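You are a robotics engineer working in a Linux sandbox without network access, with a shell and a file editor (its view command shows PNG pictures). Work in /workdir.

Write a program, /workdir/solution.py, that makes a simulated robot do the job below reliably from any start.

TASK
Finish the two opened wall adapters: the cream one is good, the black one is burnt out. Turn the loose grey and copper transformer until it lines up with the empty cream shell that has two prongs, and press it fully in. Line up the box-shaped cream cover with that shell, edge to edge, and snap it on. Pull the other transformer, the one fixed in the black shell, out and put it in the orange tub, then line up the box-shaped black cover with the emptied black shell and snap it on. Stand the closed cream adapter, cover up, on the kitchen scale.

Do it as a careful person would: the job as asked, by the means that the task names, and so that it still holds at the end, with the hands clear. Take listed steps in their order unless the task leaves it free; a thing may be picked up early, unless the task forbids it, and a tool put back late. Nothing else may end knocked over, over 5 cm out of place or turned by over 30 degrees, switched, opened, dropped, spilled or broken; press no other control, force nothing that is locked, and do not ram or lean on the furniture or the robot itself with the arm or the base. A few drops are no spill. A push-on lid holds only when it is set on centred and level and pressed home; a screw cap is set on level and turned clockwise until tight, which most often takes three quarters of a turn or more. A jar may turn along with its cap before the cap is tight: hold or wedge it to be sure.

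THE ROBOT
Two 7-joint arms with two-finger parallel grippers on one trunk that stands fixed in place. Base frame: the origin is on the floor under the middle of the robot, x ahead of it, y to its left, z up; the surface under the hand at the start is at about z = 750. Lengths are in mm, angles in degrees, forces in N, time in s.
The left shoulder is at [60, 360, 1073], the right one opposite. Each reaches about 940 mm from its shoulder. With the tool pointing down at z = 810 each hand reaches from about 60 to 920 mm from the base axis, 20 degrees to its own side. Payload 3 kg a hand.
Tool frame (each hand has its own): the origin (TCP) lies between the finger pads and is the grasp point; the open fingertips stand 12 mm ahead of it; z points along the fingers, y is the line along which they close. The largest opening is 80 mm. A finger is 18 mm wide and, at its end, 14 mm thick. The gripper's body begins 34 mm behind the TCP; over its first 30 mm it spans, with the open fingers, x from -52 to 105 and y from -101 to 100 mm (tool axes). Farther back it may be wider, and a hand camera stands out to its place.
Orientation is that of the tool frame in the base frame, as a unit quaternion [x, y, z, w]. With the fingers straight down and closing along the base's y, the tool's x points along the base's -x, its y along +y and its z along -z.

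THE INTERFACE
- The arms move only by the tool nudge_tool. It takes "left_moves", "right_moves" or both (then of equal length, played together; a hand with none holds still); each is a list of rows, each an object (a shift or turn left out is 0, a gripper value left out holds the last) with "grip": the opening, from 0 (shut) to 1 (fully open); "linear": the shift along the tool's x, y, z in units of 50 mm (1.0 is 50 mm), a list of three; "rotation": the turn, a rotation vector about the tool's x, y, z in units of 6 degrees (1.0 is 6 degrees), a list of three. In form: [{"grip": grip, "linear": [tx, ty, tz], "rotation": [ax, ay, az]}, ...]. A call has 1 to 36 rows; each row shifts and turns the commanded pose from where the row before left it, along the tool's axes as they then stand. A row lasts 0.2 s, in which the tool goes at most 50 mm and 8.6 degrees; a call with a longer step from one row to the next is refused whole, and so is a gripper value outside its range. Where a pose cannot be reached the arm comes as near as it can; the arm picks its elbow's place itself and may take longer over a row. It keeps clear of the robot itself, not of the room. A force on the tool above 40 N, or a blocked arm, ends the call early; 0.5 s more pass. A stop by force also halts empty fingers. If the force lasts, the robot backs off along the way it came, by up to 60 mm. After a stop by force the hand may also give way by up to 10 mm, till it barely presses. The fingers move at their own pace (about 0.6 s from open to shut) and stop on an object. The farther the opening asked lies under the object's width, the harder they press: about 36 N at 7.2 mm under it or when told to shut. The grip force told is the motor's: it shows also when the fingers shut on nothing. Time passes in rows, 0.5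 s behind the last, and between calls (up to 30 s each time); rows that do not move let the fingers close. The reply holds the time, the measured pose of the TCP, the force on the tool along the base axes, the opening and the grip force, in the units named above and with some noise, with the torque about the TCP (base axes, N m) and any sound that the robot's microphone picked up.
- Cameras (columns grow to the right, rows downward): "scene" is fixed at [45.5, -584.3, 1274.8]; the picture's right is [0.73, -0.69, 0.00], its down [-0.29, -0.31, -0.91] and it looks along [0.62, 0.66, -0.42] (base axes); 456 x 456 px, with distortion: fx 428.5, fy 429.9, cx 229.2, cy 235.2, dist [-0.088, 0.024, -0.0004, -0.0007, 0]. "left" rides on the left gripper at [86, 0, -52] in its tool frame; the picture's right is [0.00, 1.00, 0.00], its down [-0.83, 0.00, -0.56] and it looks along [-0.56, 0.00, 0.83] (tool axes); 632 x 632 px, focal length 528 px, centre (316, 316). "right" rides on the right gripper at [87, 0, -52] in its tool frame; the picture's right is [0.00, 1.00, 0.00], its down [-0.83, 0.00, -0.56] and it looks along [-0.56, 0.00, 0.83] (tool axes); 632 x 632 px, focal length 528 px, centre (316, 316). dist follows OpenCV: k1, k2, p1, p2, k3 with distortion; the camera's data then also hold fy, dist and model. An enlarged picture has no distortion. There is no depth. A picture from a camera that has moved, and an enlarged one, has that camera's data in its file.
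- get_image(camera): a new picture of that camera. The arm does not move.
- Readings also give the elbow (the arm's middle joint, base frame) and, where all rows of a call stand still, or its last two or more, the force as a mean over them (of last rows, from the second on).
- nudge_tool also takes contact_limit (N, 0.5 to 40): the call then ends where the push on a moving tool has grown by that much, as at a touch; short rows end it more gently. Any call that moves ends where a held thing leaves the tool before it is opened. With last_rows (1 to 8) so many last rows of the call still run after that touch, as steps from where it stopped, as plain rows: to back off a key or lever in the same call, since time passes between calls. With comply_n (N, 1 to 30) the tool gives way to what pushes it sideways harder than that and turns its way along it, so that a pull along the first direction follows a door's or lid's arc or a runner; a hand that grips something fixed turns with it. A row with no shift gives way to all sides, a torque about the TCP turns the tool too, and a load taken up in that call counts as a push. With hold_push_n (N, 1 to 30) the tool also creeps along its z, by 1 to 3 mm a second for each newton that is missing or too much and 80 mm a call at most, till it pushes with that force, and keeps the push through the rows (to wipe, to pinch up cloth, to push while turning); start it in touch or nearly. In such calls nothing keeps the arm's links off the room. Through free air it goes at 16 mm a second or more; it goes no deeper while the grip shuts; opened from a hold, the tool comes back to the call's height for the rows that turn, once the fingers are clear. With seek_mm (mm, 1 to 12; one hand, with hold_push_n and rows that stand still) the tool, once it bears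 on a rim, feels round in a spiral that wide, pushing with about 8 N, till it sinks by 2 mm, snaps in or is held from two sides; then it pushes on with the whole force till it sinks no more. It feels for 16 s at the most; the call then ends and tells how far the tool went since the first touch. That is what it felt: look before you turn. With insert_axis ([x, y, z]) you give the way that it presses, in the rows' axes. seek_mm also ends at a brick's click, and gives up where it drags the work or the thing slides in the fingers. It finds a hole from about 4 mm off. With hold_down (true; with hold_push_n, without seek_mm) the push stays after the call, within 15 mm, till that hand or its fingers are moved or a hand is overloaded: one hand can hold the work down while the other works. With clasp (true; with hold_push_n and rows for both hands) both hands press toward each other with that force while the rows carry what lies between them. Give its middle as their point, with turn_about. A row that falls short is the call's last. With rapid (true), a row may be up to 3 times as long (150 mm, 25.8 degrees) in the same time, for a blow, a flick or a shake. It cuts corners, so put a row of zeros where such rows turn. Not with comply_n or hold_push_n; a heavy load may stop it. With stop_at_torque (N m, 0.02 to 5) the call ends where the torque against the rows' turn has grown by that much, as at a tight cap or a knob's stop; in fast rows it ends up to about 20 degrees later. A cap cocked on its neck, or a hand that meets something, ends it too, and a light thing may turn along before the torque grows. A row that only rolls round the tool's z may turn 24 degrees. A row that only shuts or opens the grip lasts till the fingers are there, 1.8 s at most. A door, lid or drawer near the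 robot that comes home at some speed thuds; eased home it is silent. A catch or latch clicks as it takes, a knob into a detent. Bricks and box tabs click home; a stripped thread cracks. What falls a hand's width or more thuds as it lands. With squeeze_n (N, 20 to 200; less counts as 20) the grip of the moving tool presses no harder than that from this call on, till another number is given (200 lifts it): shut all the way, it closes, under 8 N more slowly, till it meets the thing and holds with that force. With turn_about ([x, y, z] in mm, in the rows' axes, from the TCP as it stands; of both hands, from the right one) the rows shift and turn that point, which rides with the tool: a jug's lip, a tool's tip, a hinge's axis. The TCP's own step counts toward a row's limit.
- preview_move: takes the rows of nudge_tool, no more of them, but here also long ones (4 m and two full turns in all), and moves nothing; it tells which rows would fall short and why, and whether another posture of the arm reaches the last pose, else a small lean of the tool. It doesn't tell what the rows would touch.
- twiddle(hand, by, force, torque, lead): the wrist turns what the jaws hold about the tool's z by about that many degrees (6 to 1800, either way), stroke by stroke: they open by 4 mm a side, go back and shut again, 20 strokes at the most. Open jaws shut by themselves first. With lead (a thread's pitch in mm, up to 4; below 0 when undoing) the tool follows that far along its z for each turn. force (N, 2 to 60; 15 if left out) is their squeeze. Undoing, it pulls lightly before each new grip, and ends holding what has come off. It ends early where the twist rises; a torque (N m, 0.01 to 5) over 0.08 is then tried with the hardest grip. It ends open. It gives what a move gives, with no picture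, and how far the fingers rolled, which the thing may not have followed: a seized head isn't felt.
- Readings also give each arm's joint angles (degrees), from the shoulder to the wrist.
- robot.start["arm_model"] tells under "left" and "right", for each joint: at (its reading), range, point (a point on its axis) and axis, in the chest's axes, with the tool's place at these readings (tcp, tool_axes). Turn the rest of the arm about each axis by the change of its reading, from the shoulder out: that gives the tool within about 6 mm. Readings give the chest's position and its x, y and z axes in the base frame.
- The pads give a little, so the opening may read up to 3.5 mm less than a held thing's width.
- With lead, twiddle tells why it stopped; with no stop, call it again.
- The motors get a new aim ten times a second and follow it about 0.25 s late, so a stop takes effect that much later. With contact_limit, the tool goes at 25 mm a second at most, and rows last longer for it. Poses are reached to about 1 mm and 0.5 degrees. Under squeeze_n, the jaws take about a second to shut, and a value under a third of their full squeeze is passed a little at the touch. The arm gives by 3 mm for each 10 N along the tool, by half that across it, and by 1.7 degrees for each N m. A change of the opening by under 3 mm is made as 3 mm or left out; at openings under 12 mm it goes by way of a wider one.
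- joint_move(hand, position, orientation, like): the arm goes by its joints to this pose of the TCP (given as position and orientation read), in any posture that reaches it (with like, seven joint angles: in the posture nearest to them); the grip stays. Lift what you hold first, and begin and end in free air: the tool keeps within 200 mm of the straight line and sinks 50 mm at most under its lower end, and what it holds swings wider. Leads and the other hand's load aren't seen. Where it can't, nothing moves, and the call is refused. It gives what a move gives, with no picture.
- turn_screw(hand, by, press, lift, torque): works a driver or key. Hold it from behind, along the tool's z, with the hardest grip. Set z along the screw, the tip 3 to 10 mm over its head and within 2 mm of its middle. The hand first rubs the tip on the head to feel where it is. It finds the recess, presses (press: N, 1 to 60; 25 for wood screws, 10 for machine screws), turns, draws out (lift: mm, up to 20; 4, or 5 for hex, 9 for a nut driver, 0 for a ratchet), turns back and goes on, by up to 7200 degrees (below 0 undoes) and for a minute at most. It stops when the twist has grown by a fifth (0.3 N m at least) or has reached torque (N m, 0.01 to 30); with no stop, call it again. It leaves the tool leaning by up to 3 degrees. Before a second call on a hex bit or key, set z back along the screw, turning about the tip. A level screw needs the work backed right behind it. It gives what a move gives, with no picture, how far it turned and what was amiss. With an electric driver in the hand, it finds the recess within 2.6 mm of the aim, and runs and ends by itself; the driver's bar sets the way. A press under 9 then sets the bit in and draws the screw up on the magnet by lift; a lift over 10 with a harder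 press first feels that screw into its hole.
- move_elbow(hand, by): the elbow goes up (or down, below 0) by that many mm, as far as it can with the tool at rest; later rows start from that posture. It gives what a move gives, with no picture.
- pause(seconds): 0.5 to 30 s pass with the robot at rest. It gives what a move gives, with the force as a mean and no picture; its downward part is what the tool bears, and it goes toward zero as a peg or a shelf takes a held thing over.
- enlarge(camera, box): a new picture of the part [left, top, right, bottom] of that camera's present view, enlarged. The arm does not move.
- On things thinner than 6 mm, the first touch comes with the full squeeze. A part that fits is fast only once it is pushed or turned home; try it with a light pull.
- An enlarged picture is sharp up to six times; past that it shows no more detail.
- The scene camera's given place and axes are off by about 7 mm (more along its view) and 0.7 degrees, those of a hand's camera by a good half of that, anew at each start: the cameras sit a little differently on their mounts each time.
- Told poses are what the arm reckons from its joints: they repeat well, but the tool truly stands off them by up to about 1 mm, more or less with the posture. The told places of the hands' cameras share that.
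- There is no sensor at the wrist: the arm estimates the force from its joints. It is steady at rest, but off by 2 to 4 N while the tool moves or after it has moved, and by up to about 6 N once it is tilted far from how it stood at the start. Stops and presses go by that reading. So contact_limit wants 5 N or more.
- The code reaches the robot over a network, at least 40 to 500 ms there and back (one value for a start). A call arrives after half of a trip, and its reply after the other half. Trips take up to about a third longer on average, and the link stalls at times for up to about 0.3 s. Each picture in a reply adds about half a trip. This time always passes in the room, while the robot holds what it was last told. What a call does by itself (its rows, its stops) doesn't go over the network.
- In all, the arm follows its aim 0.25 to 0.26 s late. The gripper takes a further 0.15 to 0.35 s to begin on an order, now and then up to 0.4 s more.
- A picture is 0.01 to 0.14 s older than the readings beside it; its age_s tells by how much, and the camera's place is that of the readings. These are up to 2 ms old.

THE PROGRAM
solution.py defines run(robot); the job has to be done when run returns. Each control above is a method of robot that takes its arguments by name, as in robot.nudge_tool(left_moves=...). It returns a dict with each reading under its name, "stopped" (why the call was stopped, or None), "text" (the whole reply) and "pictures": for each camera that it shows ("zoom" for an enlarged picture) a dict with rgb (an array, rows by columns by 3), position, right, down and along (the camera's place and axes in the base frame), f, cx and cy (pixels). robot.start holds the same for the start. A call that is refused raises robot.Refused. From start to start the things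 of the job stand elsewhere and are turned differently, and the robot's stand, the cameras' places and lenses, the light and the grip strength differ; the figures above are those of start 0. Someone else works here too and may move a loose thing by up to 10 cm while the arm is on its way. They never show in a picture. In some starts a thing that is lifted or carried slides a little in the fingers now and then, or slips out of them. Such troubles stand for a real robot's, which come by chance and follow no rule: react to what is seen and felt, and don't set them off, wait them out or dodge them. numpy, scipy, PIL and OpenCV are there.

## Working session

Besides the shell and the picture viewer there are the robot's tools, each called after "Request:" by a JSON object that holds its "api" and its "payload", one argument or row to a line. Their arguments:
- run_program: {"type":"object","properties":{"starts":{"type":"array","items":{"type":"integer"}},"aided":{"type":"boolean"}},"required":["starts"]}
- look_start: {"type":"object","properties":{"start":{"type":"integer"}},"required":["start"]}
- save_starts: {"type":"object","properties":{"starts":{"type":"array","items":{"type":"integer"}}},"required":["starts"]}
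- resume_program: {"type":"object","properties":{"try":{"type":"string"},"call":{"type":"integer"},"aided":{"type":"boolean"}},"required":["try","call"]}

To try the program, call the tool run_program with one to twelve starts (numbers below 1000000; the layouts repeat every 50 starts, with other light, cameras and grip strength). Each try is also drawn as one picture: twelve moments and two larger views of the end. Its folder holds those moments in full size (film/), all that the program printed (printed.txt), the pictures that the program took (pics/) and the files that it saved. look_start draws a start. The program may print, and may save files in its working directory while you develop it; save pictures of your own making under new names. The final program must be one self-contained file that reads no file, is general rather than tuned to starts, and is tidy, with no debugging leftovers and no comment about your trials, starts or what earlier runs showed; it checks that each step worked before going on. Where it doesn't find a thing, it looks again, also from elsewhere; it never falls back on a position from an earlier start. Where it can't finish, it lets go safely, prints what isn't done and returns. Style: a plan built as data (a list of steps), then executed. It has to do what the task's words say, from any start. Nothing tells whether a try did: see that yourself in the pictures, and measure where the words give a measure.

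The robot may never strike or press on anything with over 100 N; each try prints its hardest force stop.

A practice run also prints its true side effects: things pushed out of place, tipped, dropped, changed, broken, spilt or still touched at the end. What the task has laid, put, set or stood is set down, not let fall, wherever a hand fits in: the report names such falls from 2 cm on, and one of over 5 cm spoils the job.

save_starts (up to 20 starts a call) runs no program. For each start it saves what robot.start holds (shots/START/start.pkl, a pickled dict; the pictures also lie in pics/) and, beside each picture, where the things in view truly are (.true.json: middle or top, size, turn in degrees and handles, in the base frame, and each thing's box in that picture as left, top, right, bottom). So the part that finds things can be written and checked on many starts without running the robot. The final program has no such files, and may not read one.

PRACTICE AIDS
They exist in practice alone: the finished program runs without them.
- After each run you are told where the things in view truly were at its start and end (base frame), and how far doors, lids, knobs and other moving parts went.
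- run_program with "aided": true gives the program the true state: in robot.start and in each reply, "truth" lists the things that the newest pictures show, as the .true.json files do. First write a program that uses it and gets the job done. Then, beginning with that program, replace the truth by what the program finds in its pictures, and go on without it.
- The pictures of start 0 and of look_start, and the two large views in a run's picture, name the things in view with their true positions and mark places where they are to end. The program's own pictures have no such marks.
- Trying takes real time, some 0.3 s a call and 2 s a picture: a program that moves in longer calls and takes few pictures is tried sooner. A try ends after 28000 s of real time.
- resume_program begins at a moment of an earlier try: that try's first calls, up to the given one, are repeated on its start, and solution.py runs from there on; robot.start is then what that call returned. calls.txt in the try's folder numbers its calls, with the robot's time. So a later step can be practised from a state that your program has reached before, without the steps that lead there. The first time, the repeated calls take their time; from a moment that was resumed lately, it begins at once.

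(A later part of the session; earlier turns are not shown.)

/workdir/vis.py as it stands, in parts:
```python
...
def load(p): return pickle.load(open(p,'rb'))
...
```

```bash
cd /workdir && ls -la && cat devlib.py && cat solution.py && cat vis.py && cat geo.py && cat mont.py && cat lay.py
```

```text
total 64
drwxr-xr-x  8 agent agent 4096 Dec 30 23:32 .
drwxr-xr-x 22 root  root  4096 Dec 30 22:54 ..
drwxr-xr-x  2 agent agent 4096 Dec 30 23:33 __pycache__
-rw-r--r--  1 agent agent 4360 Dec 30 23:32 devlib.py
-rw-r--r--  1 agent agent 1569 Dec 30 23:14 geo.py
-rw-r--r--  1 agent agent  874 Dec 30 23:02 lay.py
-rw-r--r--  1 agent agent    1 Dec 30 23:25 mode.txt
-rw-r--r--  1 agent agent  384 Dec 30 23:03 mont.py
drwxr-xr-x  2 agent agent 4096 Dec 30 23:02 my
drwxr-xr-x  2 agent agent 4096 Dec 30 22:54 pics
drwxr-xr-x 20 agent agent 4096 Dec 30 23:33 runs
drwxr-xr-x 42 agent agent 4096 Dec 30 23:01 shots
-rw-r--r--  1 agent agent  798 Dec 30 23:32 solution.py
drwxr-xr-x  3 agent agent 4096 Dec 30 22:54 start0
-rw-r--r--  1 agent agent 1198 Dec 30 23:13 vis.py
import numpy as np, cv2, pickle
from scipy.spatial.transform import Rotation as Rot
DOWN=np.diag([-1.,1.,-1.])
def rz(d): return Rot.from_euler('z',d,degrees=True).as_matrix()
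def ry(d): return Rot.from_euler('y',d,degrees=True).as_matrix()
def rx(d): return Rot.from_euler('x',d,degrees=True).as_matrix()
def G(yaw,tilt=0): return rz(yaw)@ry(tilt)@DOWN   # tilt>0: camera side goes up
CAM_P=np.array([86.5,0,-52.]); CAM_A=np.array([-.56,0,.828]); CAM_A/=np.linalg.norm(CAM_A)
SIDE={'left':-1,'right':1}
def az(h,p): return np.degrees(np.arctan2(p[1]+360*SIDE[h],p[0]-60))
def extra(r):
    return [l[:150] for l in r['text'].split('\n') if not l.startswith(('left_','right_','time','chest')) and 'joints allow' not in l and 'so far' not in l] or ''
class Bot:
    def __init__(s,robot):
        s.r=robot; s.last=robot.start; s.n=0
        s.cmd={h:s.pose(h) for h in SIDE}
    def pose(s,h):
        return np.array(s.last[h+'_position'],float),Rot.from_quat(s.last[h+'_orientation']).as_matrix()
    def angles(s,h):
        p,R=s.pose(h)
        yaw=np.degrees(np.arctan2(-R[0,1],R[1,1])); M=rz(-yaw)@R@DOWN
        tilt=np.degrees(np.arctan2(M[0,2],M[0,0]))
        guess=az(h,p)-SIDE[h]*s.last[h+'_joint angles'][6]
        return yaw+360*np.round((guess-yaw)/360),tilt
    def path(s,h,p,yaw=None,tilt=None,step=40,rstep=7.5,grip=None,n=None):
        p0,R0=s.cmd[h]; y0,t0=s.angles(h); p=np.array(p,float)
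        yaw=y0 if yaw is None else yaw; tilt=t0 if tilt is None else tilt
        n=n or max(1,int(np.ceil(max(np.linalg.norm(p-p0)/step,np.hypot(yaw-y0,tilt-t0)/rstep))))
        rows=[]; R=R0
        for i in range(1,n+1):
            R1=G(y0+(yaw-y0)*i/n,t0+(tilt-t0)*i/n)
            row={'linear':(R.T@(p-p0)/n/50).tolist(),'rotation':(Rot.from_matrix(R.T@R1).as_rotvec(degrees=True)/6).tolist()}
            if grip is not None: row['grip']=grip
            rows.append(row); R=R1
        return rows,G(yaw,tilt)
    def call(s,name,**kw):
        s.last=getattr(s.r,name)(**kw); s.n+=1
        return s.last
    def move(s,h,p,yaw=None,tilt=None,step=40,rstep=7.5,grip=None,verbose=True,**kw):
        rows,R=s.path(h,p,yaw,tilt,step,rstep,grip)
        for i in range(0,len(rows),36):
            r=s.call('nudge_tool',**{h+'_moves':rows[i:i+36]},**kw)
            if r['stopped']: break
        p1,R1=s.pose(h)
        s.cmd[h]=(p1,R1) if r['stopped'] or 'out of reach' in r['text'] else (np.array(p,float),R)
        if verbose: print(s.n,'mv',h[0],np.round(p),'e',np.round(p1-p,1),round(Rot.from_matrix(R1@R.T).magnitude()*57.3,1),'F',r[h+'_wrist_force'],'w',r[h+'_gripper_width'],'elb',round(r[h+'_elbow'][2]),extra(r))
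        return r
    def grip(s,h,g,**kw):
        r=s.call('nudge_tool',**{h+'_moves':[{'grip':g}]},**kw)
        print(s.n,'grip',h,g,r[h+'_gripper_width'],r[h+'_gripper_force'],'F',r[h+'_wrist_force'],extra(r))
        return r
    def view(s,h,target,dist,yaw,tilt,**kw):
        p=np.array(target,float)-G(yaw,tilt)@(CAM_P+CAM_A*dist)
        return s.move(h,p,yaw,tilt,**kw)
    def pic(s,h,name=None):
        r=s.r.get_image(camera=h); s.n+=1
        if name: pickle.dump(dict(pic=r['pictures'][h],truth=r.get('truth'),pose=s.pose(h) if h!='scene' else None,last={k:v for k,v in s.last.items() if k!='pictures'}),open(name+'.pkl','wb'))
        return r
def T(r,near=None):
    o=[]
    for x in r.get('truth') or []:
        c=x.get('centre',x.get('top'))
        if 'adapter' in x['name'] and (near is None or np.hypot(c[0]-near[0],c[1]-near[1])<60): o.append('%s %s y%s t%s'%(x['name'].replace('adapter','').strip(),[int(a) for a in c],x.get('yaw'),x.get('tilt')))
    print('     ',' | '.join(o))
def tru(r,name,near):
    xs=[x for x in r['truth'] if x['name']==name]
    x=min(xs,key=lambda x:np.linalg.norm(np.array(x.get('centre',x.get('top')))[:2]-near[:2]))
    off={'adapter transformer':[-2,6.5,0],'wall adapter':[-8,6.5,0]}.get(name,[0,0,0])
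    return np.array(x.get('centre',x.get('top')))-rz(x['yaw'])@off,x['yaw']
def creep(b,h,d=-1.,n=12,fmax=28):
    for i in range(n):
        p,R=b.cmd[h]; b.cmd[h]=(p+[0,0,d],R)
        r=b.call('nudge_tool',**{h+'_moves':[{'linear':(R.T@np.array([0,0,d])/50).tolist()}]+[{}]*2}); print('   ',r[h+'_position'],r[h+'_wrist_force'],r[h+'_wrist_torque'],r[h+'_gripper_width'],extra(r))
        if abs(r[h+'_wrist_force'][2])>fmax or r['stopped']: break
import sys; sys.path.insert(0,'/workdir')
from devlib import *
def run(robot):
    b=Bot(robot); h='right'
    c,y=tru(robot.start,'adapter transformer',[461,-262]); s=np.array([660,-116.])
    for i in range(2):
        b.move(h,[c[0],c[1],830],y+90,0,grip=.85,verbose=False)
        c,y=tru(b.pic(h),'adapter transformer',c)
    b.move(h,[c[0],c[1],788.5],y+90,0,contact_limit=8); b.grip(h,0); b.call('pause',seconds=1)
    b.move(h,[c[0],c[1],830],verbose=False)
    b.move(h,[s[0],s[1],835],107,0,verbose=False)
    s,y=tru(b.pic(h),'cream adapter shell',s)
    b.move(h,[s[0],s[1],815],y+90,0,verbose=False)
    b.move(h,[s[0],s[1],780],step=2,contact_limit=6); T(b.pic(h),s)
    creep(b,h,-1.5,14,35); T(b.pic(h,'p'),s)
    b.move(h,b.pose(h)[0]+[0,0,10],step=2,verbose=False); T(b.pic(h),s)
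import pickle,cv2,numpy as np
from devlib import *
def load(p): return pickle.load(open(p,'rb'))
def proj(pic,P):
    d=P-pic['position']; z=d@pic['along']
    return np.stack([pic['cx']+pic['f']*(d@pic['right'])/z,pic['cy']+pic['f']*(d@pic['down'])/z],-1)
def ortho(pic,o,ex,ey,rx_,ry_,s=6,grid=10,gain=1.):
    xs=np.arange(rx_[0],rx_[1],1/s); ys=np.arange(ry_[0],ry_[1],1/s)
    P=np.array(o,float)+xs[None,:,None]*np.array(ex,float)+ys[:,None,None]*np.array(ey,float)
    uv=proj(pic,P).astype(np.float32)
    im=cv2.remap(pic['rgb'][:,:,::-1].copy(),uv[...,0]-.5,uv[...,1]-.5,cv2.INTER_CUBIC)
    im=np.clip(im*gain,0,255).astype(np.uint8)
    ov=im.copy()
    for x in range(int(np.ceil(rx_[0]/grid))*grid,rx_[1],grid):
        u=int((x-rx_[0])*s); cv2.line(ov,(u,0),(u,im.shape[0]),(0,255,0),1); cv2.putText(im,str(x),(u+1,10),0,.33,(0,255,255),1); cv2.putText(ov,str(x),(u+1,10),0,.33,(0,255,255),1)
    for y in range(int(np.ceil(ry_[0]/grid))*grid,ry_[1],grid):
        v=int((y-ry_[0])*s); cv2.line(ov,(0,v),(im.shape[1],v),(0,255,0),1); cv2.putText(im,str(y),(0,v+10),0,.33,(0,255,255),1); cv2.putText(ov,str(y),(0,v+10),0,.33,(0,255,255),1)
    return cv2.addWeighted(im,.75,ov,.25,0)
from devlib import *
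import itertools
def hand_boxes(w):
    B=[((0,0,-47),(19,101,13),0),((0,0,-76),(27,101,16),0),((0,0,-100),(31,90,8),0),((0,0,-180),(44,44,72),0),((-41,0,-65),(11,16,20),0),((94,0,-65),(13,12,15),-34),((57,0,-80),(32,6,6),-21)]
    for s in(-1,1):
        B+=[((0,s*(w/2+7),3),(9,7,9),0),((0,s*(w/2+17),-14),(10,7,9),0),((0,s*(w/2+20),-28),(10,8,7),0)]
    return [(np.array(c,float),np.array(h,float),ry(a)) for c,h,a in B]
def world(B,p,R): return [(p+R@c,h,R@Q) for c,h,Q in B]
def pts(B):
    o=[]
    for c,h,Q in B:
        g=[np.linspace(-a,a,max(2,int(2*a/5)+1)) for a in h]
        P=np.stack(np.meshgrid(*g),-1).reshape(-1,3); P=P[(np.abs(np.abs(P)-h)<1e-6).sum(1)>=2]
        o.append(c+P@Q.T)
    return np.vstack(o)
def sdf(P,B):
    d=1e9
    for c,h,Q in B:
        q=np.abs((P-c)@Q)-h
        d=min(d,(np.linalg.norm(np.maximum(q,0),axis=1)+np.minimum(q.max(1),0)).min())
    return d
def clear(A,B): return min(sdf(pts(A),B),sdf(pts(B),A))
if __name__=='__main__':
  # holder on -x side, puller on +x side
  for name,hy,ht,py,pt in [('Hup Pdown',180,[45,50,53],180,[-25,-30,-35,-40]),('Hdown Pdown',0,[-25,-30],180,[-25,-30,-35,-40]),('Hdown Pup',0,[-15,-20,-25,-30],0,[40,45,50,55,60])]:
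    for a,b in itertools.product(ht,pt):
        H=world(hand_boxes(60),np.array([0,0,17.]),G(hy,a))
        o=[]
        for off in (15,20,25,30,35,40,45):
            P=world(hand_boxes(46),np.array([off,0,36.]),G(py,b)); o.append(round(clear(H,P)))
        print(name,a,b,o,'low',round(pts(H[:7])[:,2].min()),round(pts(P[:7])[:,2].min()))
import sys,pickle,cv2,numpy as np
d=sys.argv[1]; names=sys.argv[2:]
ims=[]
for n in names:
    im=pickle.load(open(f'{d}/{n}.pkl','rb'))['pic']['rgb'][:,:,::-1].copy()
    cv2.putText(im,n,(5,20),0,.6,(0,255,255),1); ims.append(im)
c=3 if len(ims)>4 else 2
while len(ims)%c: ims.append(ims[0]*0)
cv2.imwrite('my/m.png',np.vstack([np.hstack(ims[i:i+c]) for i in range(0,len(ims),c)]))
import json,pickle,sys
import numpy as np
for s in range(40):
    d=pickle.load(open(f'shots/{s}/start.pkl','rb'))
    t=[]
    for c in ['scene','left','right']:
        for x in json.load(open(f'shots/{s}/pics/000_{c}.true.json'))['things']:
            x.pop('box',None)
            if x not in t: t.append(x)
    def g(n,f=lambda x:True):
        r=[x for x in t if x['name']==n and f(x)]
        return r
    def fm(x):
        c=x.get('centre',x.get('top')); return '(%4d %4d %4d)'%(c[0],c[1],x['yaw'])
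    o=[]
    for nm,r in [('T',g('adapter transformer',lambda x:x['centre'][2]<770)),('S',g('cream adapter shell')),('BT',g('adapter transformer',lambda x:x['centre'][2]>770)),('C',sorted(g('adapter cover'),key=lambda x:x['centre'][1])),('tub',g('copper tub')),('sc',g('kitchen scale pan'))]:
        o.append(nm+''.join(fm(x) for x in r))
    print(s,' '.join(o))
```

```bash
cd /workdir && ls runs runs/* | head -150 && cat shots/1/pics/000_scene.true.json | head -150
```

```text
runs:
003_start0
004_start0
005_start0
006_start0
007_start0
008_start1
008_start13
008_start20
008_start3
008_start5
008_start9
009_start20
009_start3
009_start5
010_start1
010_start101
010_start51
011_start51

runs/003_start0:
bc_top.pkl
bs_a.pkl
bs_b.pkl
bs_top.pkl
calls.txt
cov_a.pkl
cov_top.pkl
film
film.png
pics
printed.txt
shell_a.pkl
shell_top.pkl
solution.py
tr_a.pkl
tr_b.pkl
tr_c.pkl
tr_top.pkl

runs/004_start0:
calls.txt
film
film.png
held.pkl
over.pkl
pics
pre.pkl
pressed.pkl
printed.txt
released.pkl
solution.py
touch.pkl

runs/005_start0:
blift.pkl
calls.txt
cdone.pkl
cheld.pkl
clift.pkl
cover.pkl
cover2.pkl
cpressed.pkl
ctouch.pkl
film
film.png
held.pkl
over.pkl
pics
pre.pkl
pressed.pkl
printed.txt
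released.pkl
solution.py
touch.pkl

runs/006_start0:
calls.txt
cdone.pkl
cheld.pkl
clift.pkl
cover.pkl
cover2.pkl
cpressed.pkl
ctouch.pkl
film
film.png
grip1.pkl
grip2.pkl
held.pkl
over.pkl
pics
pressed.pkl
printed.txt
released.pkl
solution.py
tlift.pkl
touch.pkl

runs/007_start0:
calls.txt
film
film.png
g.pkl
g2.pkl
pics
printed.txt
sc.pkl
solution.py

runs/008_start1:
calls.txt
film
film.png
g.pkl
pics
printed.txt
solution.py

runs/008_start13:
calls.txt
film
film.png
g.pkl
pics
printed.txt
solution.py

runs/008_start20:
calls.txt
film
film.png
g.pkl
pics
printed.txt
solution.py

runs/008_start3:
calls.txt
film
film.png
g.pkl
pics
printed.txt
solution.py

runs/008_start5:
calls.txt
film
film.png
{"time_s": 0.0, "things": [{"name": "adapter transformer", "centre": [461.0, -262.0, 769.0], "size": [50.0, 61.0, 38.0], "yaw": 6.0, "tilt": 0, "foot_top_z": [750.0, 788.0], "box": [168, 304, 191, 331]}, {"name": "cream adapter shell", "top": [660.0, -116.0, 753.0], "size": [52.0, 72.0], "yaw": 17.0}, {"name": "wall adapter", "centre": [650.0, -112.0, 761.0], "size": [78.0, 95.0, 22.0], "yaw": 17.0, "tilt": 0, "foot_top_z": [750.0, 772.0], "box": [260, 287, 298, 311]}, {"name": "adapter transformer", "centre": [608.0, 73.0, 772.0], "size": [50.0, 61.0, 38.0], "yaw": -90.0, "tilt": 0, "foot_top_z": [753.0, 791.0], "box": [259, 254, 282, 268]}, {"name": "copper tub", "centre": [830.0, 310.0, 782.0], "size": [165.0, 200.0, 65.0], "yaw": -88.0, "tilt": 0, "foot_top_z": [750.0, 815.0], "box": [322, 217, 395, 258]}, {"name": "wall adapter", "centre": [607.0, 78.0, 761.0], "size": [78.0, 95.0, 22.0], "yaw": -90.0, "tilt": 0, "foot_top_z": [750.0, 772.0], "box": [252, 258, 289, 276]}, {"name": "kitchen scale pan", "top": [838.0, 100.0, 768.0], "size": [146.0, 140.0], "yaw": -90.0}, {"name":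 "adapter cover", "centre": [600.0, 220.0, 765.0], "size": [62.0, 82.0, 30.0], "yaw": -90.0, "tilt": 0, "foot_top_z": [750.0, 780.0], "box": [262, 239, 291, 256]}, {"name": "adapter cover", "centre": [620.0, -320.0, 765.0], "size": [62.0, 82.0, 30.0], "yaw": -90.0, "tilt": 0, "foot_top_z": [750.0, 780.0], "box": [223, 325, 270, 357]}, {"name": "kitchen scale tare button", "centre": [734.0, 45.0, 769.0], "handles": [[734.0, 45.0, 771.0]], "moves": "slides", "axis": [0.0, 0.0, -1.0], "now": -0.0, "shut_open": [0.0, 2.0]}, {"name": "bundled power cord", "centre": [768.0, -102.0, 763.0], "size": [152.0, 71.0, 28.0], "yaw": -90.0, "tilt": 3, "foot_top_z": [746.0, 780.0], "box": [311, 289, 343, 320]}, {"name": "kitchen scale", "centre": [820.0, 100.0, 759.0], "size": [170.0, 220.0, 18.0], "yaw": -90.0, "tilt": 0, "foot_top_z": [750.0, 768.0], "box": [308, 253, 397, 287]}, {"name": "small copper coil", "centre": [870.0, 340.0, 760.0], "size": [38.0, 36.0, 12.0], "yaw": -90.0, "tilt": 0, "foot_top_z": [754.0, 766.0]}, {"name": "boards tub", "centre": [834.0, 500.0, 782.0], "size": [165.0, 200.0, 65.0], "yaw": -92.0, "tilt": 0, "foot_top_z": [750.0, 815.0], "box": [325, 202, 391, 221]}]}
```

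View /workdir/start0/pics/000_scene.png

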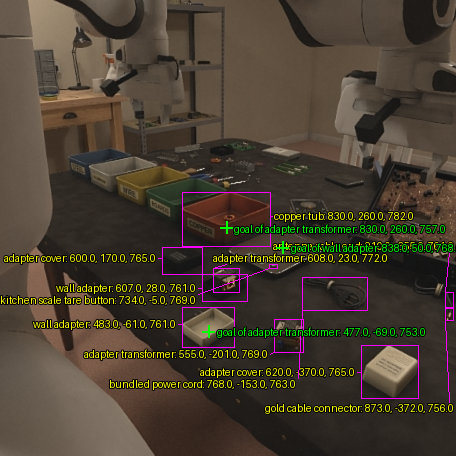

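```bash
cd /workdir && python3 mont.py runs/003_start0 shell_top tr_top tr_a tr_b tr_c bs_top && cat runs/011_start51/printed.txt | cut -c1-220
```

```text
5 mv r [ 464. -268.  788.] e [-0.2  0.5  0.3] 0.2 F [0.8, -1.3, 2.6] w 68.0 elb 1354 
6 grip right 0 43.7 36.2 F [1.0, -0.9, 2.5] 
12 mv r [ 660. -116.  780.] e [ 0.1  0.  13.9] 0.0 F [-0.1, 0.1, -0.5] w 43.7 elb 1260 ["stopped in row 14 (right hand): the force on the tool changed by as much as was asked; the commanded pose now lies on the row's lin
      transformer [656, -111, 774] y17.0 t2 | cream  shell [661, -116, 753] y17.0 tNone | wall [651, -113, 761] y17.0 t0
    [660.2, -115.9, 793.7] [-0.2, 0.3, 3.2] [-0.15, -0.1, 0.13] 43.7 
    [660.2, -115.9, 793.7] [-0.6, 0.1, 5.8] [-0.18, -0.05, 0.12] 43.7 
    [660.4, -115.7, 793.6] [-2.3, -0.8, 9.7] [-0.27, 0.05, 0.12] 43.7 
    [660.5, -115.5, 793.5] [-3.6, -0.9, 12.0] [-0.33, 0.07, 0.09] 43.7 
    [661.0, -115.2, 793.6] [-4.1, -1.2, 13.7] [-0.35, 0.11, 0.1] 43.7 
    [661.0, -115.2, 793.6] [-4.1, -0.4, 17.4] [-0.37, 0.12, 0.1] 43.7 
    [661.1, -115.2, 793.5] [-4.7, -0.8, 19.2] [-0.36, 0.13, 0.1] 43.7 
    [661.3, -115.0, 793.4] [-6.3, -1.4, 23.1] [-0.4, 0.2, 0.1] 43.7 
    [661.4, -114.9, 793.4] [-7.4, -2.2, 25.3] [-0.34, 0.22, 0.1] 43.7 
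    [661.4, -114.9, 793.1] [-7.8, -2.6, 27.4] [-0.27, 0.29, 0.07] 43.7 
    [661.6, -114.8, 793.0] [-9.2, -3.4, 31.2] [-0.37, 0.34, 0.07] 43.7 
    [661.6, -114.7, 793.0] [-6.6, -3.2, 31.5] [-0.29, 0.27, 0.0] 43.7 
    [661.7, -114.6, 793.0] [-8.3, -3.6, 36.3] [-0.4, 0.32, 0.08] 43.7 
      transformer [657, -109, 773] y17.0 t1 | cream  shell [662, -116, 753] y17.0 tNone | wall [652, -112, 761] y17.0 t0
      transformer [656, -109, 782] y17.0 t1 | cream  shell [661, -115, 753] y17.0 tNone | wall [652, -111, 761] y17.0 t0
```

View /workdir/my/m.png

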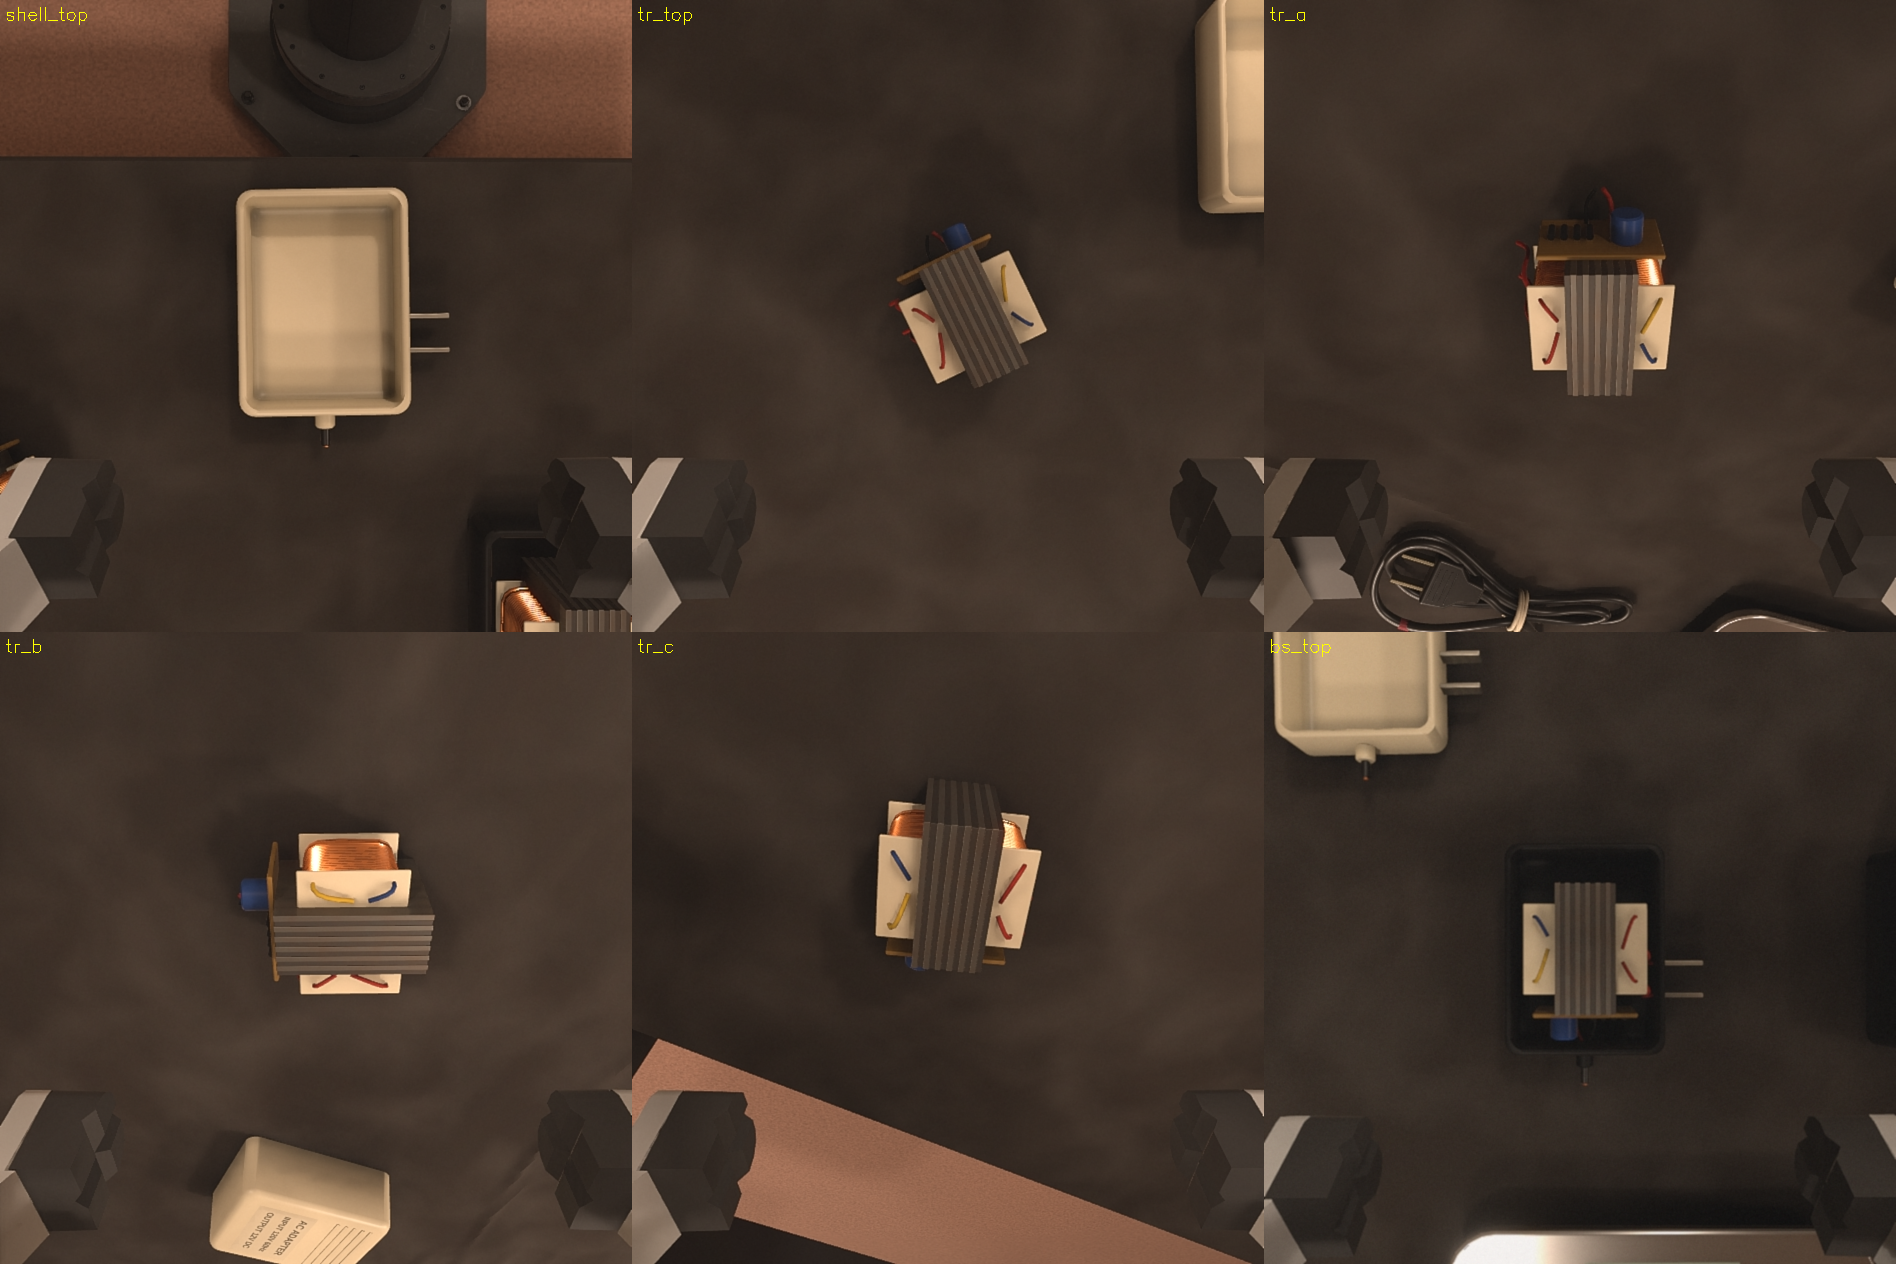

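```bash
cd /workdir && python3 - <<'E'
import pickle,cv2,numpy as np
fs=['runs/011_start51/p.pkl','runs/006_start0/pressed.pkl','runs/006_start0/touch.pkl','runs/006_start0/released.pkl']
ims=[]
for f in fs:
    d=pickle.load(open(f,'rb')); im=d['pic']['rgb'][:,:,::-1].copy(); cv2.putText(im,f,(5,20),0,.6,(0,255,255),1); ims.append(im)
    print(f,d['pose'][0],[ (x['name'],x.get('centre',x.get('top')),x.get('yaw'),x.get('tilt')) for x in d['truth'] if 'adapter' in x['name']])
cv2.imwrite('my/m.png',np.vstack([np.hstack(ims[:2]),np.hstack(ims[2:])]))
E
cat runs/006_start0/printed.txt | cut -c1-200 | head -50; cat runs/006_start0/solution.py | head -40
```

```text
runs/011_start51/p.pkl [ 661.7 -114.6  793. ] [('adapter transformer', [657.0, -109.0, 773.0], 17.0, 1), ('cream adapter shell', [662.0, -116.0, 753.0], 17.0, None), ('wall adapter', [652.0, -112.0, 761.0], 17.0, 0), ('adapter transformer', [608.0, 73.0, 772.0], -90.0, 0), ('wall adapter', [607.0, 78.0, 761.0], -90.0, 0), ('adapter cover', [620.0, -320.0, 765.0], -90.0, 0), ('adapter cover', [600.0, 220.0, 765.0], -90.0, 0)]
runs/006_start0/pressed.pkl [479.  -67.2 786.3] [('adapter transformer', [485.0, -65.0, 773.0], -89.0, 0), ('cream adapter shell', [479.0, -66.0, 753.0], -89.0, None), ('wall adapter', [485.0, -58.0, 761.0], -89.0, 0), ('adapter transformer', [608.0, 23.0, 772.0], -90.0, 0), ('wall adapter', [607.0, 28.0, 761.0], -90.0, 0), ('adapter cover', [600.0, 170.0, 765.0], -90.0, 0), ('adapter cover', [620.0, -370.0, 765.0], -90.0, 0)]
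runs/006_start0/touch.pkl [477.4 -69.8 787.7] [('adapter transformer', [484.0, -67.0, 773.0], -89.0, 0), ('cream adapter shell', [478.0, -68.0, 753.0], -89.0, None), ('wall adapter', [484.0, -60.0, 761.0], -89.0, 0), ('adapter transformer', [608.0, 23.0, 772.0], -90.0, 0), ('wall adapter', [607.0, 28.0, 761.0], -90.0, 0), ('adapter cover', [600.0, 170.0, 765.0], -90.0, 0), ('adapter cover', [620.0, -370.0, 765.0], -90.0, 0)]
runs/006_start0/released.pkl [477.1 -69.4 858.9] [('adapter transformer', [482.0, -67.0, 773.0], -89.0, 0), ('cream adapter shell', [476.0, -68.0, 753.0], -89.0, None), ('wall adapter', [482.0, -60.0, 761.0], -89.0, 0), ('adapter transformer', [608.0, 23.0, 772.0], -90.0, 0), ('wall adapter', [607.0, 28.0, 761.0], -90.0, 0), ('adapter cover', [600.0, 170.0, 765.0], -90.0, 0), ('adapter cover', [620.0, -370.0, 765.0], -90.0, 0)]
1 mv r [ 560. -196.  830.] e [ 0.4  0.3 -0.1] 0.2 F [1.1, 0.3, -0.8] w 68.0 elb 1339 
3 mv r [ 560. -196.  830.] e [-0.2 -0.8 -0.2] 0.3 F [1.8, 1.3, -0.6] w 68.0 elb 1340 
5 mv r [ 560. -196.  783.] e [-0.3  0.   0.9] 0.3 F [0.8, 2.4, 0.5] w 68.0 elb 1316 
6 grip right 0 45.9 35.5 F [0.1, 1.4, -0.5] 
      transformer [555, -201, 769] y115.0 t0
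8 mv r [ 560. -196.  830.] e [-0.5  0.   0.1] 0.1 F [1.4, 0.5, -2.2] w 45.9 elb 1340 
9 mv r [477. -69. 830.] e [0.7 0.4 0.3] 0.3 F [0.2, 2.3, -1.9] w 45.9 elb 1335 
      transformer [484, -66, 815] y-89.0 t0 | cream  shell [477, -69, 753] y-89.0 tNone | wall [483, -61, 761] y-89.0 t0
11 mv r [477. -69. 810.] e [-0.3  0.7 -0.9] 0.3 F [0.5, 0.2, -2.4] w 45.9 elb 1324 
12 mv r [477. -69. 780.] e [ 0.4 -0.8  7.7] 0.3 F [0.1, 1.8, -2.8] w 45.9 elb 1312 ["stopped in row 14 (right hand): the force on the tool changed by as much as was asked; the commanded pose now lies 
      transformer [484, -67, 773] y-89.0 t0 | cream  shell [478, -68, 753] y-89.0 tNone | wall [484, -60, 761] y-89.0 t0
    [477.5, -69.7, 787.6] [-0.1, 1.9, -0.7] [-0.32, 0.02, -0.03] 45.8 
    [477.5, -69.6, 787.6] [-0.9, 1.4, 3.0] [-0.32, -0.03, -0.04] 45.8 
    [477.4, -69.7, 787.4] [-1.0, 1.4, 5.5] [-0.39, 0.06, -0.03] 45.8 
    [477.6, -69.6, 787.4] [-0.7, 0.6, 7.4] [-0.34, 0.28, -0.05] 45.8 
    [477.7, -69.6, 787.2] [-2.7, -0.1, 10.9] [-0.48, 0.15, -0.01] 45.8 
    [478.2, -68.7, 787.4] [-2.5, -1.3, 16.5] [-0.28, 0.08, -0.02] 45.8 
    [478.6, -67.7, 787.1] [0.0, 0.5, 16.5] [-0.22, 0.02, -0.01] 45.8 
    [478.7, -67.5, 787.0] [-0.4, 0.3, 19.0] [-0.21, 0.01, 0.0] 45.8 
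    [478.8, -67.4, 786.9] [-0.4, 0.5, 20.6] [-0.19, 0.08, 0.07] 45.8 ['heard: snap']
    [478.8, -67.4, 786.8] [-0.9, 2.9, 18.4] [-0.89, -0.08, 0.13] 45.9 
    [478.8, -67.4, 786.5] [-2.5, -0.7, 22.1] [-0.42, -0.05, 0.04] 45.9 
    [479.0, -67.2, 786.3] [-3.3, -1.5, 25.3] [-0.36, -0.04, 0.03] 45.8 
      transformer [485, -65, 773] y-89.0 t0 | cream  shell [479, -66, 753] y-89.0 tNone | wall [485, -58, 761] y-89.0 t0
27 mv r [477. -69. 800.] e [ -1.8  -1.9 -11.6] 0.5 F [0.9, 0.8, -3.2] w 45.8 elb 1313 
      transformer [481, -69, 775] y-89.0 t1 | cream  shell [475, -70, 755] y-89.0 tNone | wall [481, -62, 763] y-89.0 t1
29 mv r [477. -69. 780.] e [-0.7  0.   6.4] 0.4 F [-1.0, -0.2, -3.2] w 45.8 elb 1311 ["stopped in row 5 (right hand): the force on the tool changed by as much as was asked; the commanded pose now lies
30 grip right 0.85 67.8 0.1 F [-0.7, -0.3, -0.6] 
31 mv r [477. -69. 860.] e [ 0.1 -0.4 -1.1] 0.3 F [0.4, 1.2, -1.3] w 67.8 elb 1350 
      transformer [482, -67, 773] y-89.0 t0 | cream  shell [476, -68, 753] y-89.0 tNone | wall [482, -60, 761] y-89.0 t0
33 mv r [ 620 -370  830] e [ 0.1 -0.6  0.7] 0.6 F [-0.5, 0.3, -0.7] w 79.8 elb 1326 
35 mv r [ 620. -370.  830.] e [ 0.   0.  -0.6] 0.6 F [0.0, 0.1, -1.4] w 79.8 elb 1326 
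37 mv r [ 620. -370.  772.] e [-0.2  0.5  0. ] 0.2 F [-0.8, 0.2, -0.6] w 79.8 elb 1295 
38 grip right 0 59.2 36.0 F [-0.6, 0.3, -0.5] 
      cover [620, -370, 765] y-90.0 t0
40 mv r [ 620. -370.  850.] e [0.1 0.6 0.2] 0.2 F [-0.2, 0.3, -1.2] w 59.2 elb 1335 
41 mv r [476. -68. 850.] e [ 0.  -0.7 -0.2] 0.4 F [-0.4, 0.7, -0.9] w 59.2 elb 1355 
      transformer [482, -67, 773] y-89.0 t0 | cream  shell [476, -68, 753] y-89.0 tNone | wall [482, -60, 761] y-89.0 t0 | cover [476, -68, 843] y-89.0 t1
43 mv r [476. -68. 817.] e [0.9 0.6 0.8] 0.1 F [-0.3, 0.3, -1.5] w 59.2 elb 1340 
      transformer [482, -67, 773] y-89.0 t0 | cream  shell [476, -68, 753] y-89.0 tNone | wall [482, -60, 761] y-89.0 t0 | cover [477, -67, 811] y-89.0 t0
45 mv r [476. -68. 780.] e [ 0.3 -0.4 15.2] 0.2 F [0.0, 0.0, 0.0] w 59.2 elb 1328 ["stopped in row 13 (right hand): the force on the tool changed by as much as was asked; the commanded pose now lies o
      transformer [483, -67, 773] y-89.0 t0 | cream  shell [476, -68, 753] y-89.0 tNone | wall [483, -60, 761] y-89.0 t0 | cover [477, -68, 788] y-89.0 t0
    [476.4, -68.3, 795.2] [-0.5, -0.2, 2.7] [-0.19, 0.12, 0.04] 59.2 
    [476.4, -68.3, 795.1] [-1.2, -0.5, 5.0] [-0.19, 0.13, 0.04] 59.2 
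    [476.5, -68.2, 795.1] [-2.0, -1.0, 7.5] [-0.21, 0.15, 0.04] 59.2 
    [476.5, -68.1, 795.1] [-2.6, -1.6, 9.8] [-0.21, 0.17, 0.03] 59.2 
    [476.6, -68.1, 795.0] [-3.4, -2.1, 12.3] [-0.22, 0.18, 0.03] 59.2 
    [476.7, -68.0, 795.0] [-4.2, -2.8, 14.7] [-0.24, 0.19, 0.04] 59.2 
    [476.8, -67.9, 794.9] [-5.0, -3.3, 17.2] [-0.23, 0.21, 0.03] 59.2 
    [477.1, -67.8, 794.8] [-5.6, -3.9, 19.5] [-0.24, 0.22, 0.02] 59.2 
import sys; sys.path.insert(0,'/workdir')
from devlib import *
def run(robot):
    b=Bot(robot); h='right'
    c,y=tru(robot.start,'adapter transformer',[555,-201])
    for i in range(2):
        b.move(h,[c[0],c[1],830],y-90,0,grip=.85)
        c,y=tru(b.pic(h),'adapter transformer',c)
    b.move(h,[c[0],c[1],783],y-90,0,contact_limit=8)
    b.grip(h,0)
    T(b.pic(h,'held'),c)
    b.move(h,[c[0],c[1],830])
    s=np.array([477,-69,0.])
    b.move(h,[s[0],s[1],830],181,0)
    r=b.pic(h,'over'); T(r,s); s,y=tru(r,'cream adapter shell',s); y+=270
    b.move(h,[s[0],s[1],810],y,0)
    b.move(h,[s[0],s[1],780],y,0,step=2,contact_limit=6)
    T(b.pic(h,'touch'),s)
    creep(b,h)
    T(b.pic(h,'pressed'),s)
    b.move(h,[s[0],s[1],800],y,0,step=4)
    T(b.pic(h,'tlift'),s)
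    b.move(h,[s[0],s[1],780],y,0,step=2,contact_limit=6)
    b.grip(h,.85)
    b.move(h,[s[0],s[1],860])
    r=b.pic(h,'released'); T(r,s); s,y=tru(r,'cream adapter shell',s); y+=90
    c=[620,-370]; yc=-90
    for i in range(2):
        b.move(h,[c[0],c[1],830],yc+90,0,grip=1)
        c,yc=tru(b.pic(h),'adapter cover',c)
    b.move(h,[c[0],c[1],772],yc+90,0,contact_limit=8)
    b.grip(h,0)
    T(b.pic(h,'cheld'),c)
    b.move(h,[c[0],c[1],850])
    b.move(h,[s[0],s[1],850],y,0)
    T(b.pic(h,'cover'),s)
    b.move(h,[s[0],s[1],817],y,0)
    T(b.pic(h,'cover2'),s)
    b.move(h,[s[0],s[1],780],y,0,step=2,contact_limit=6)
    T(b.pic(h,'ctouch'),s)
```

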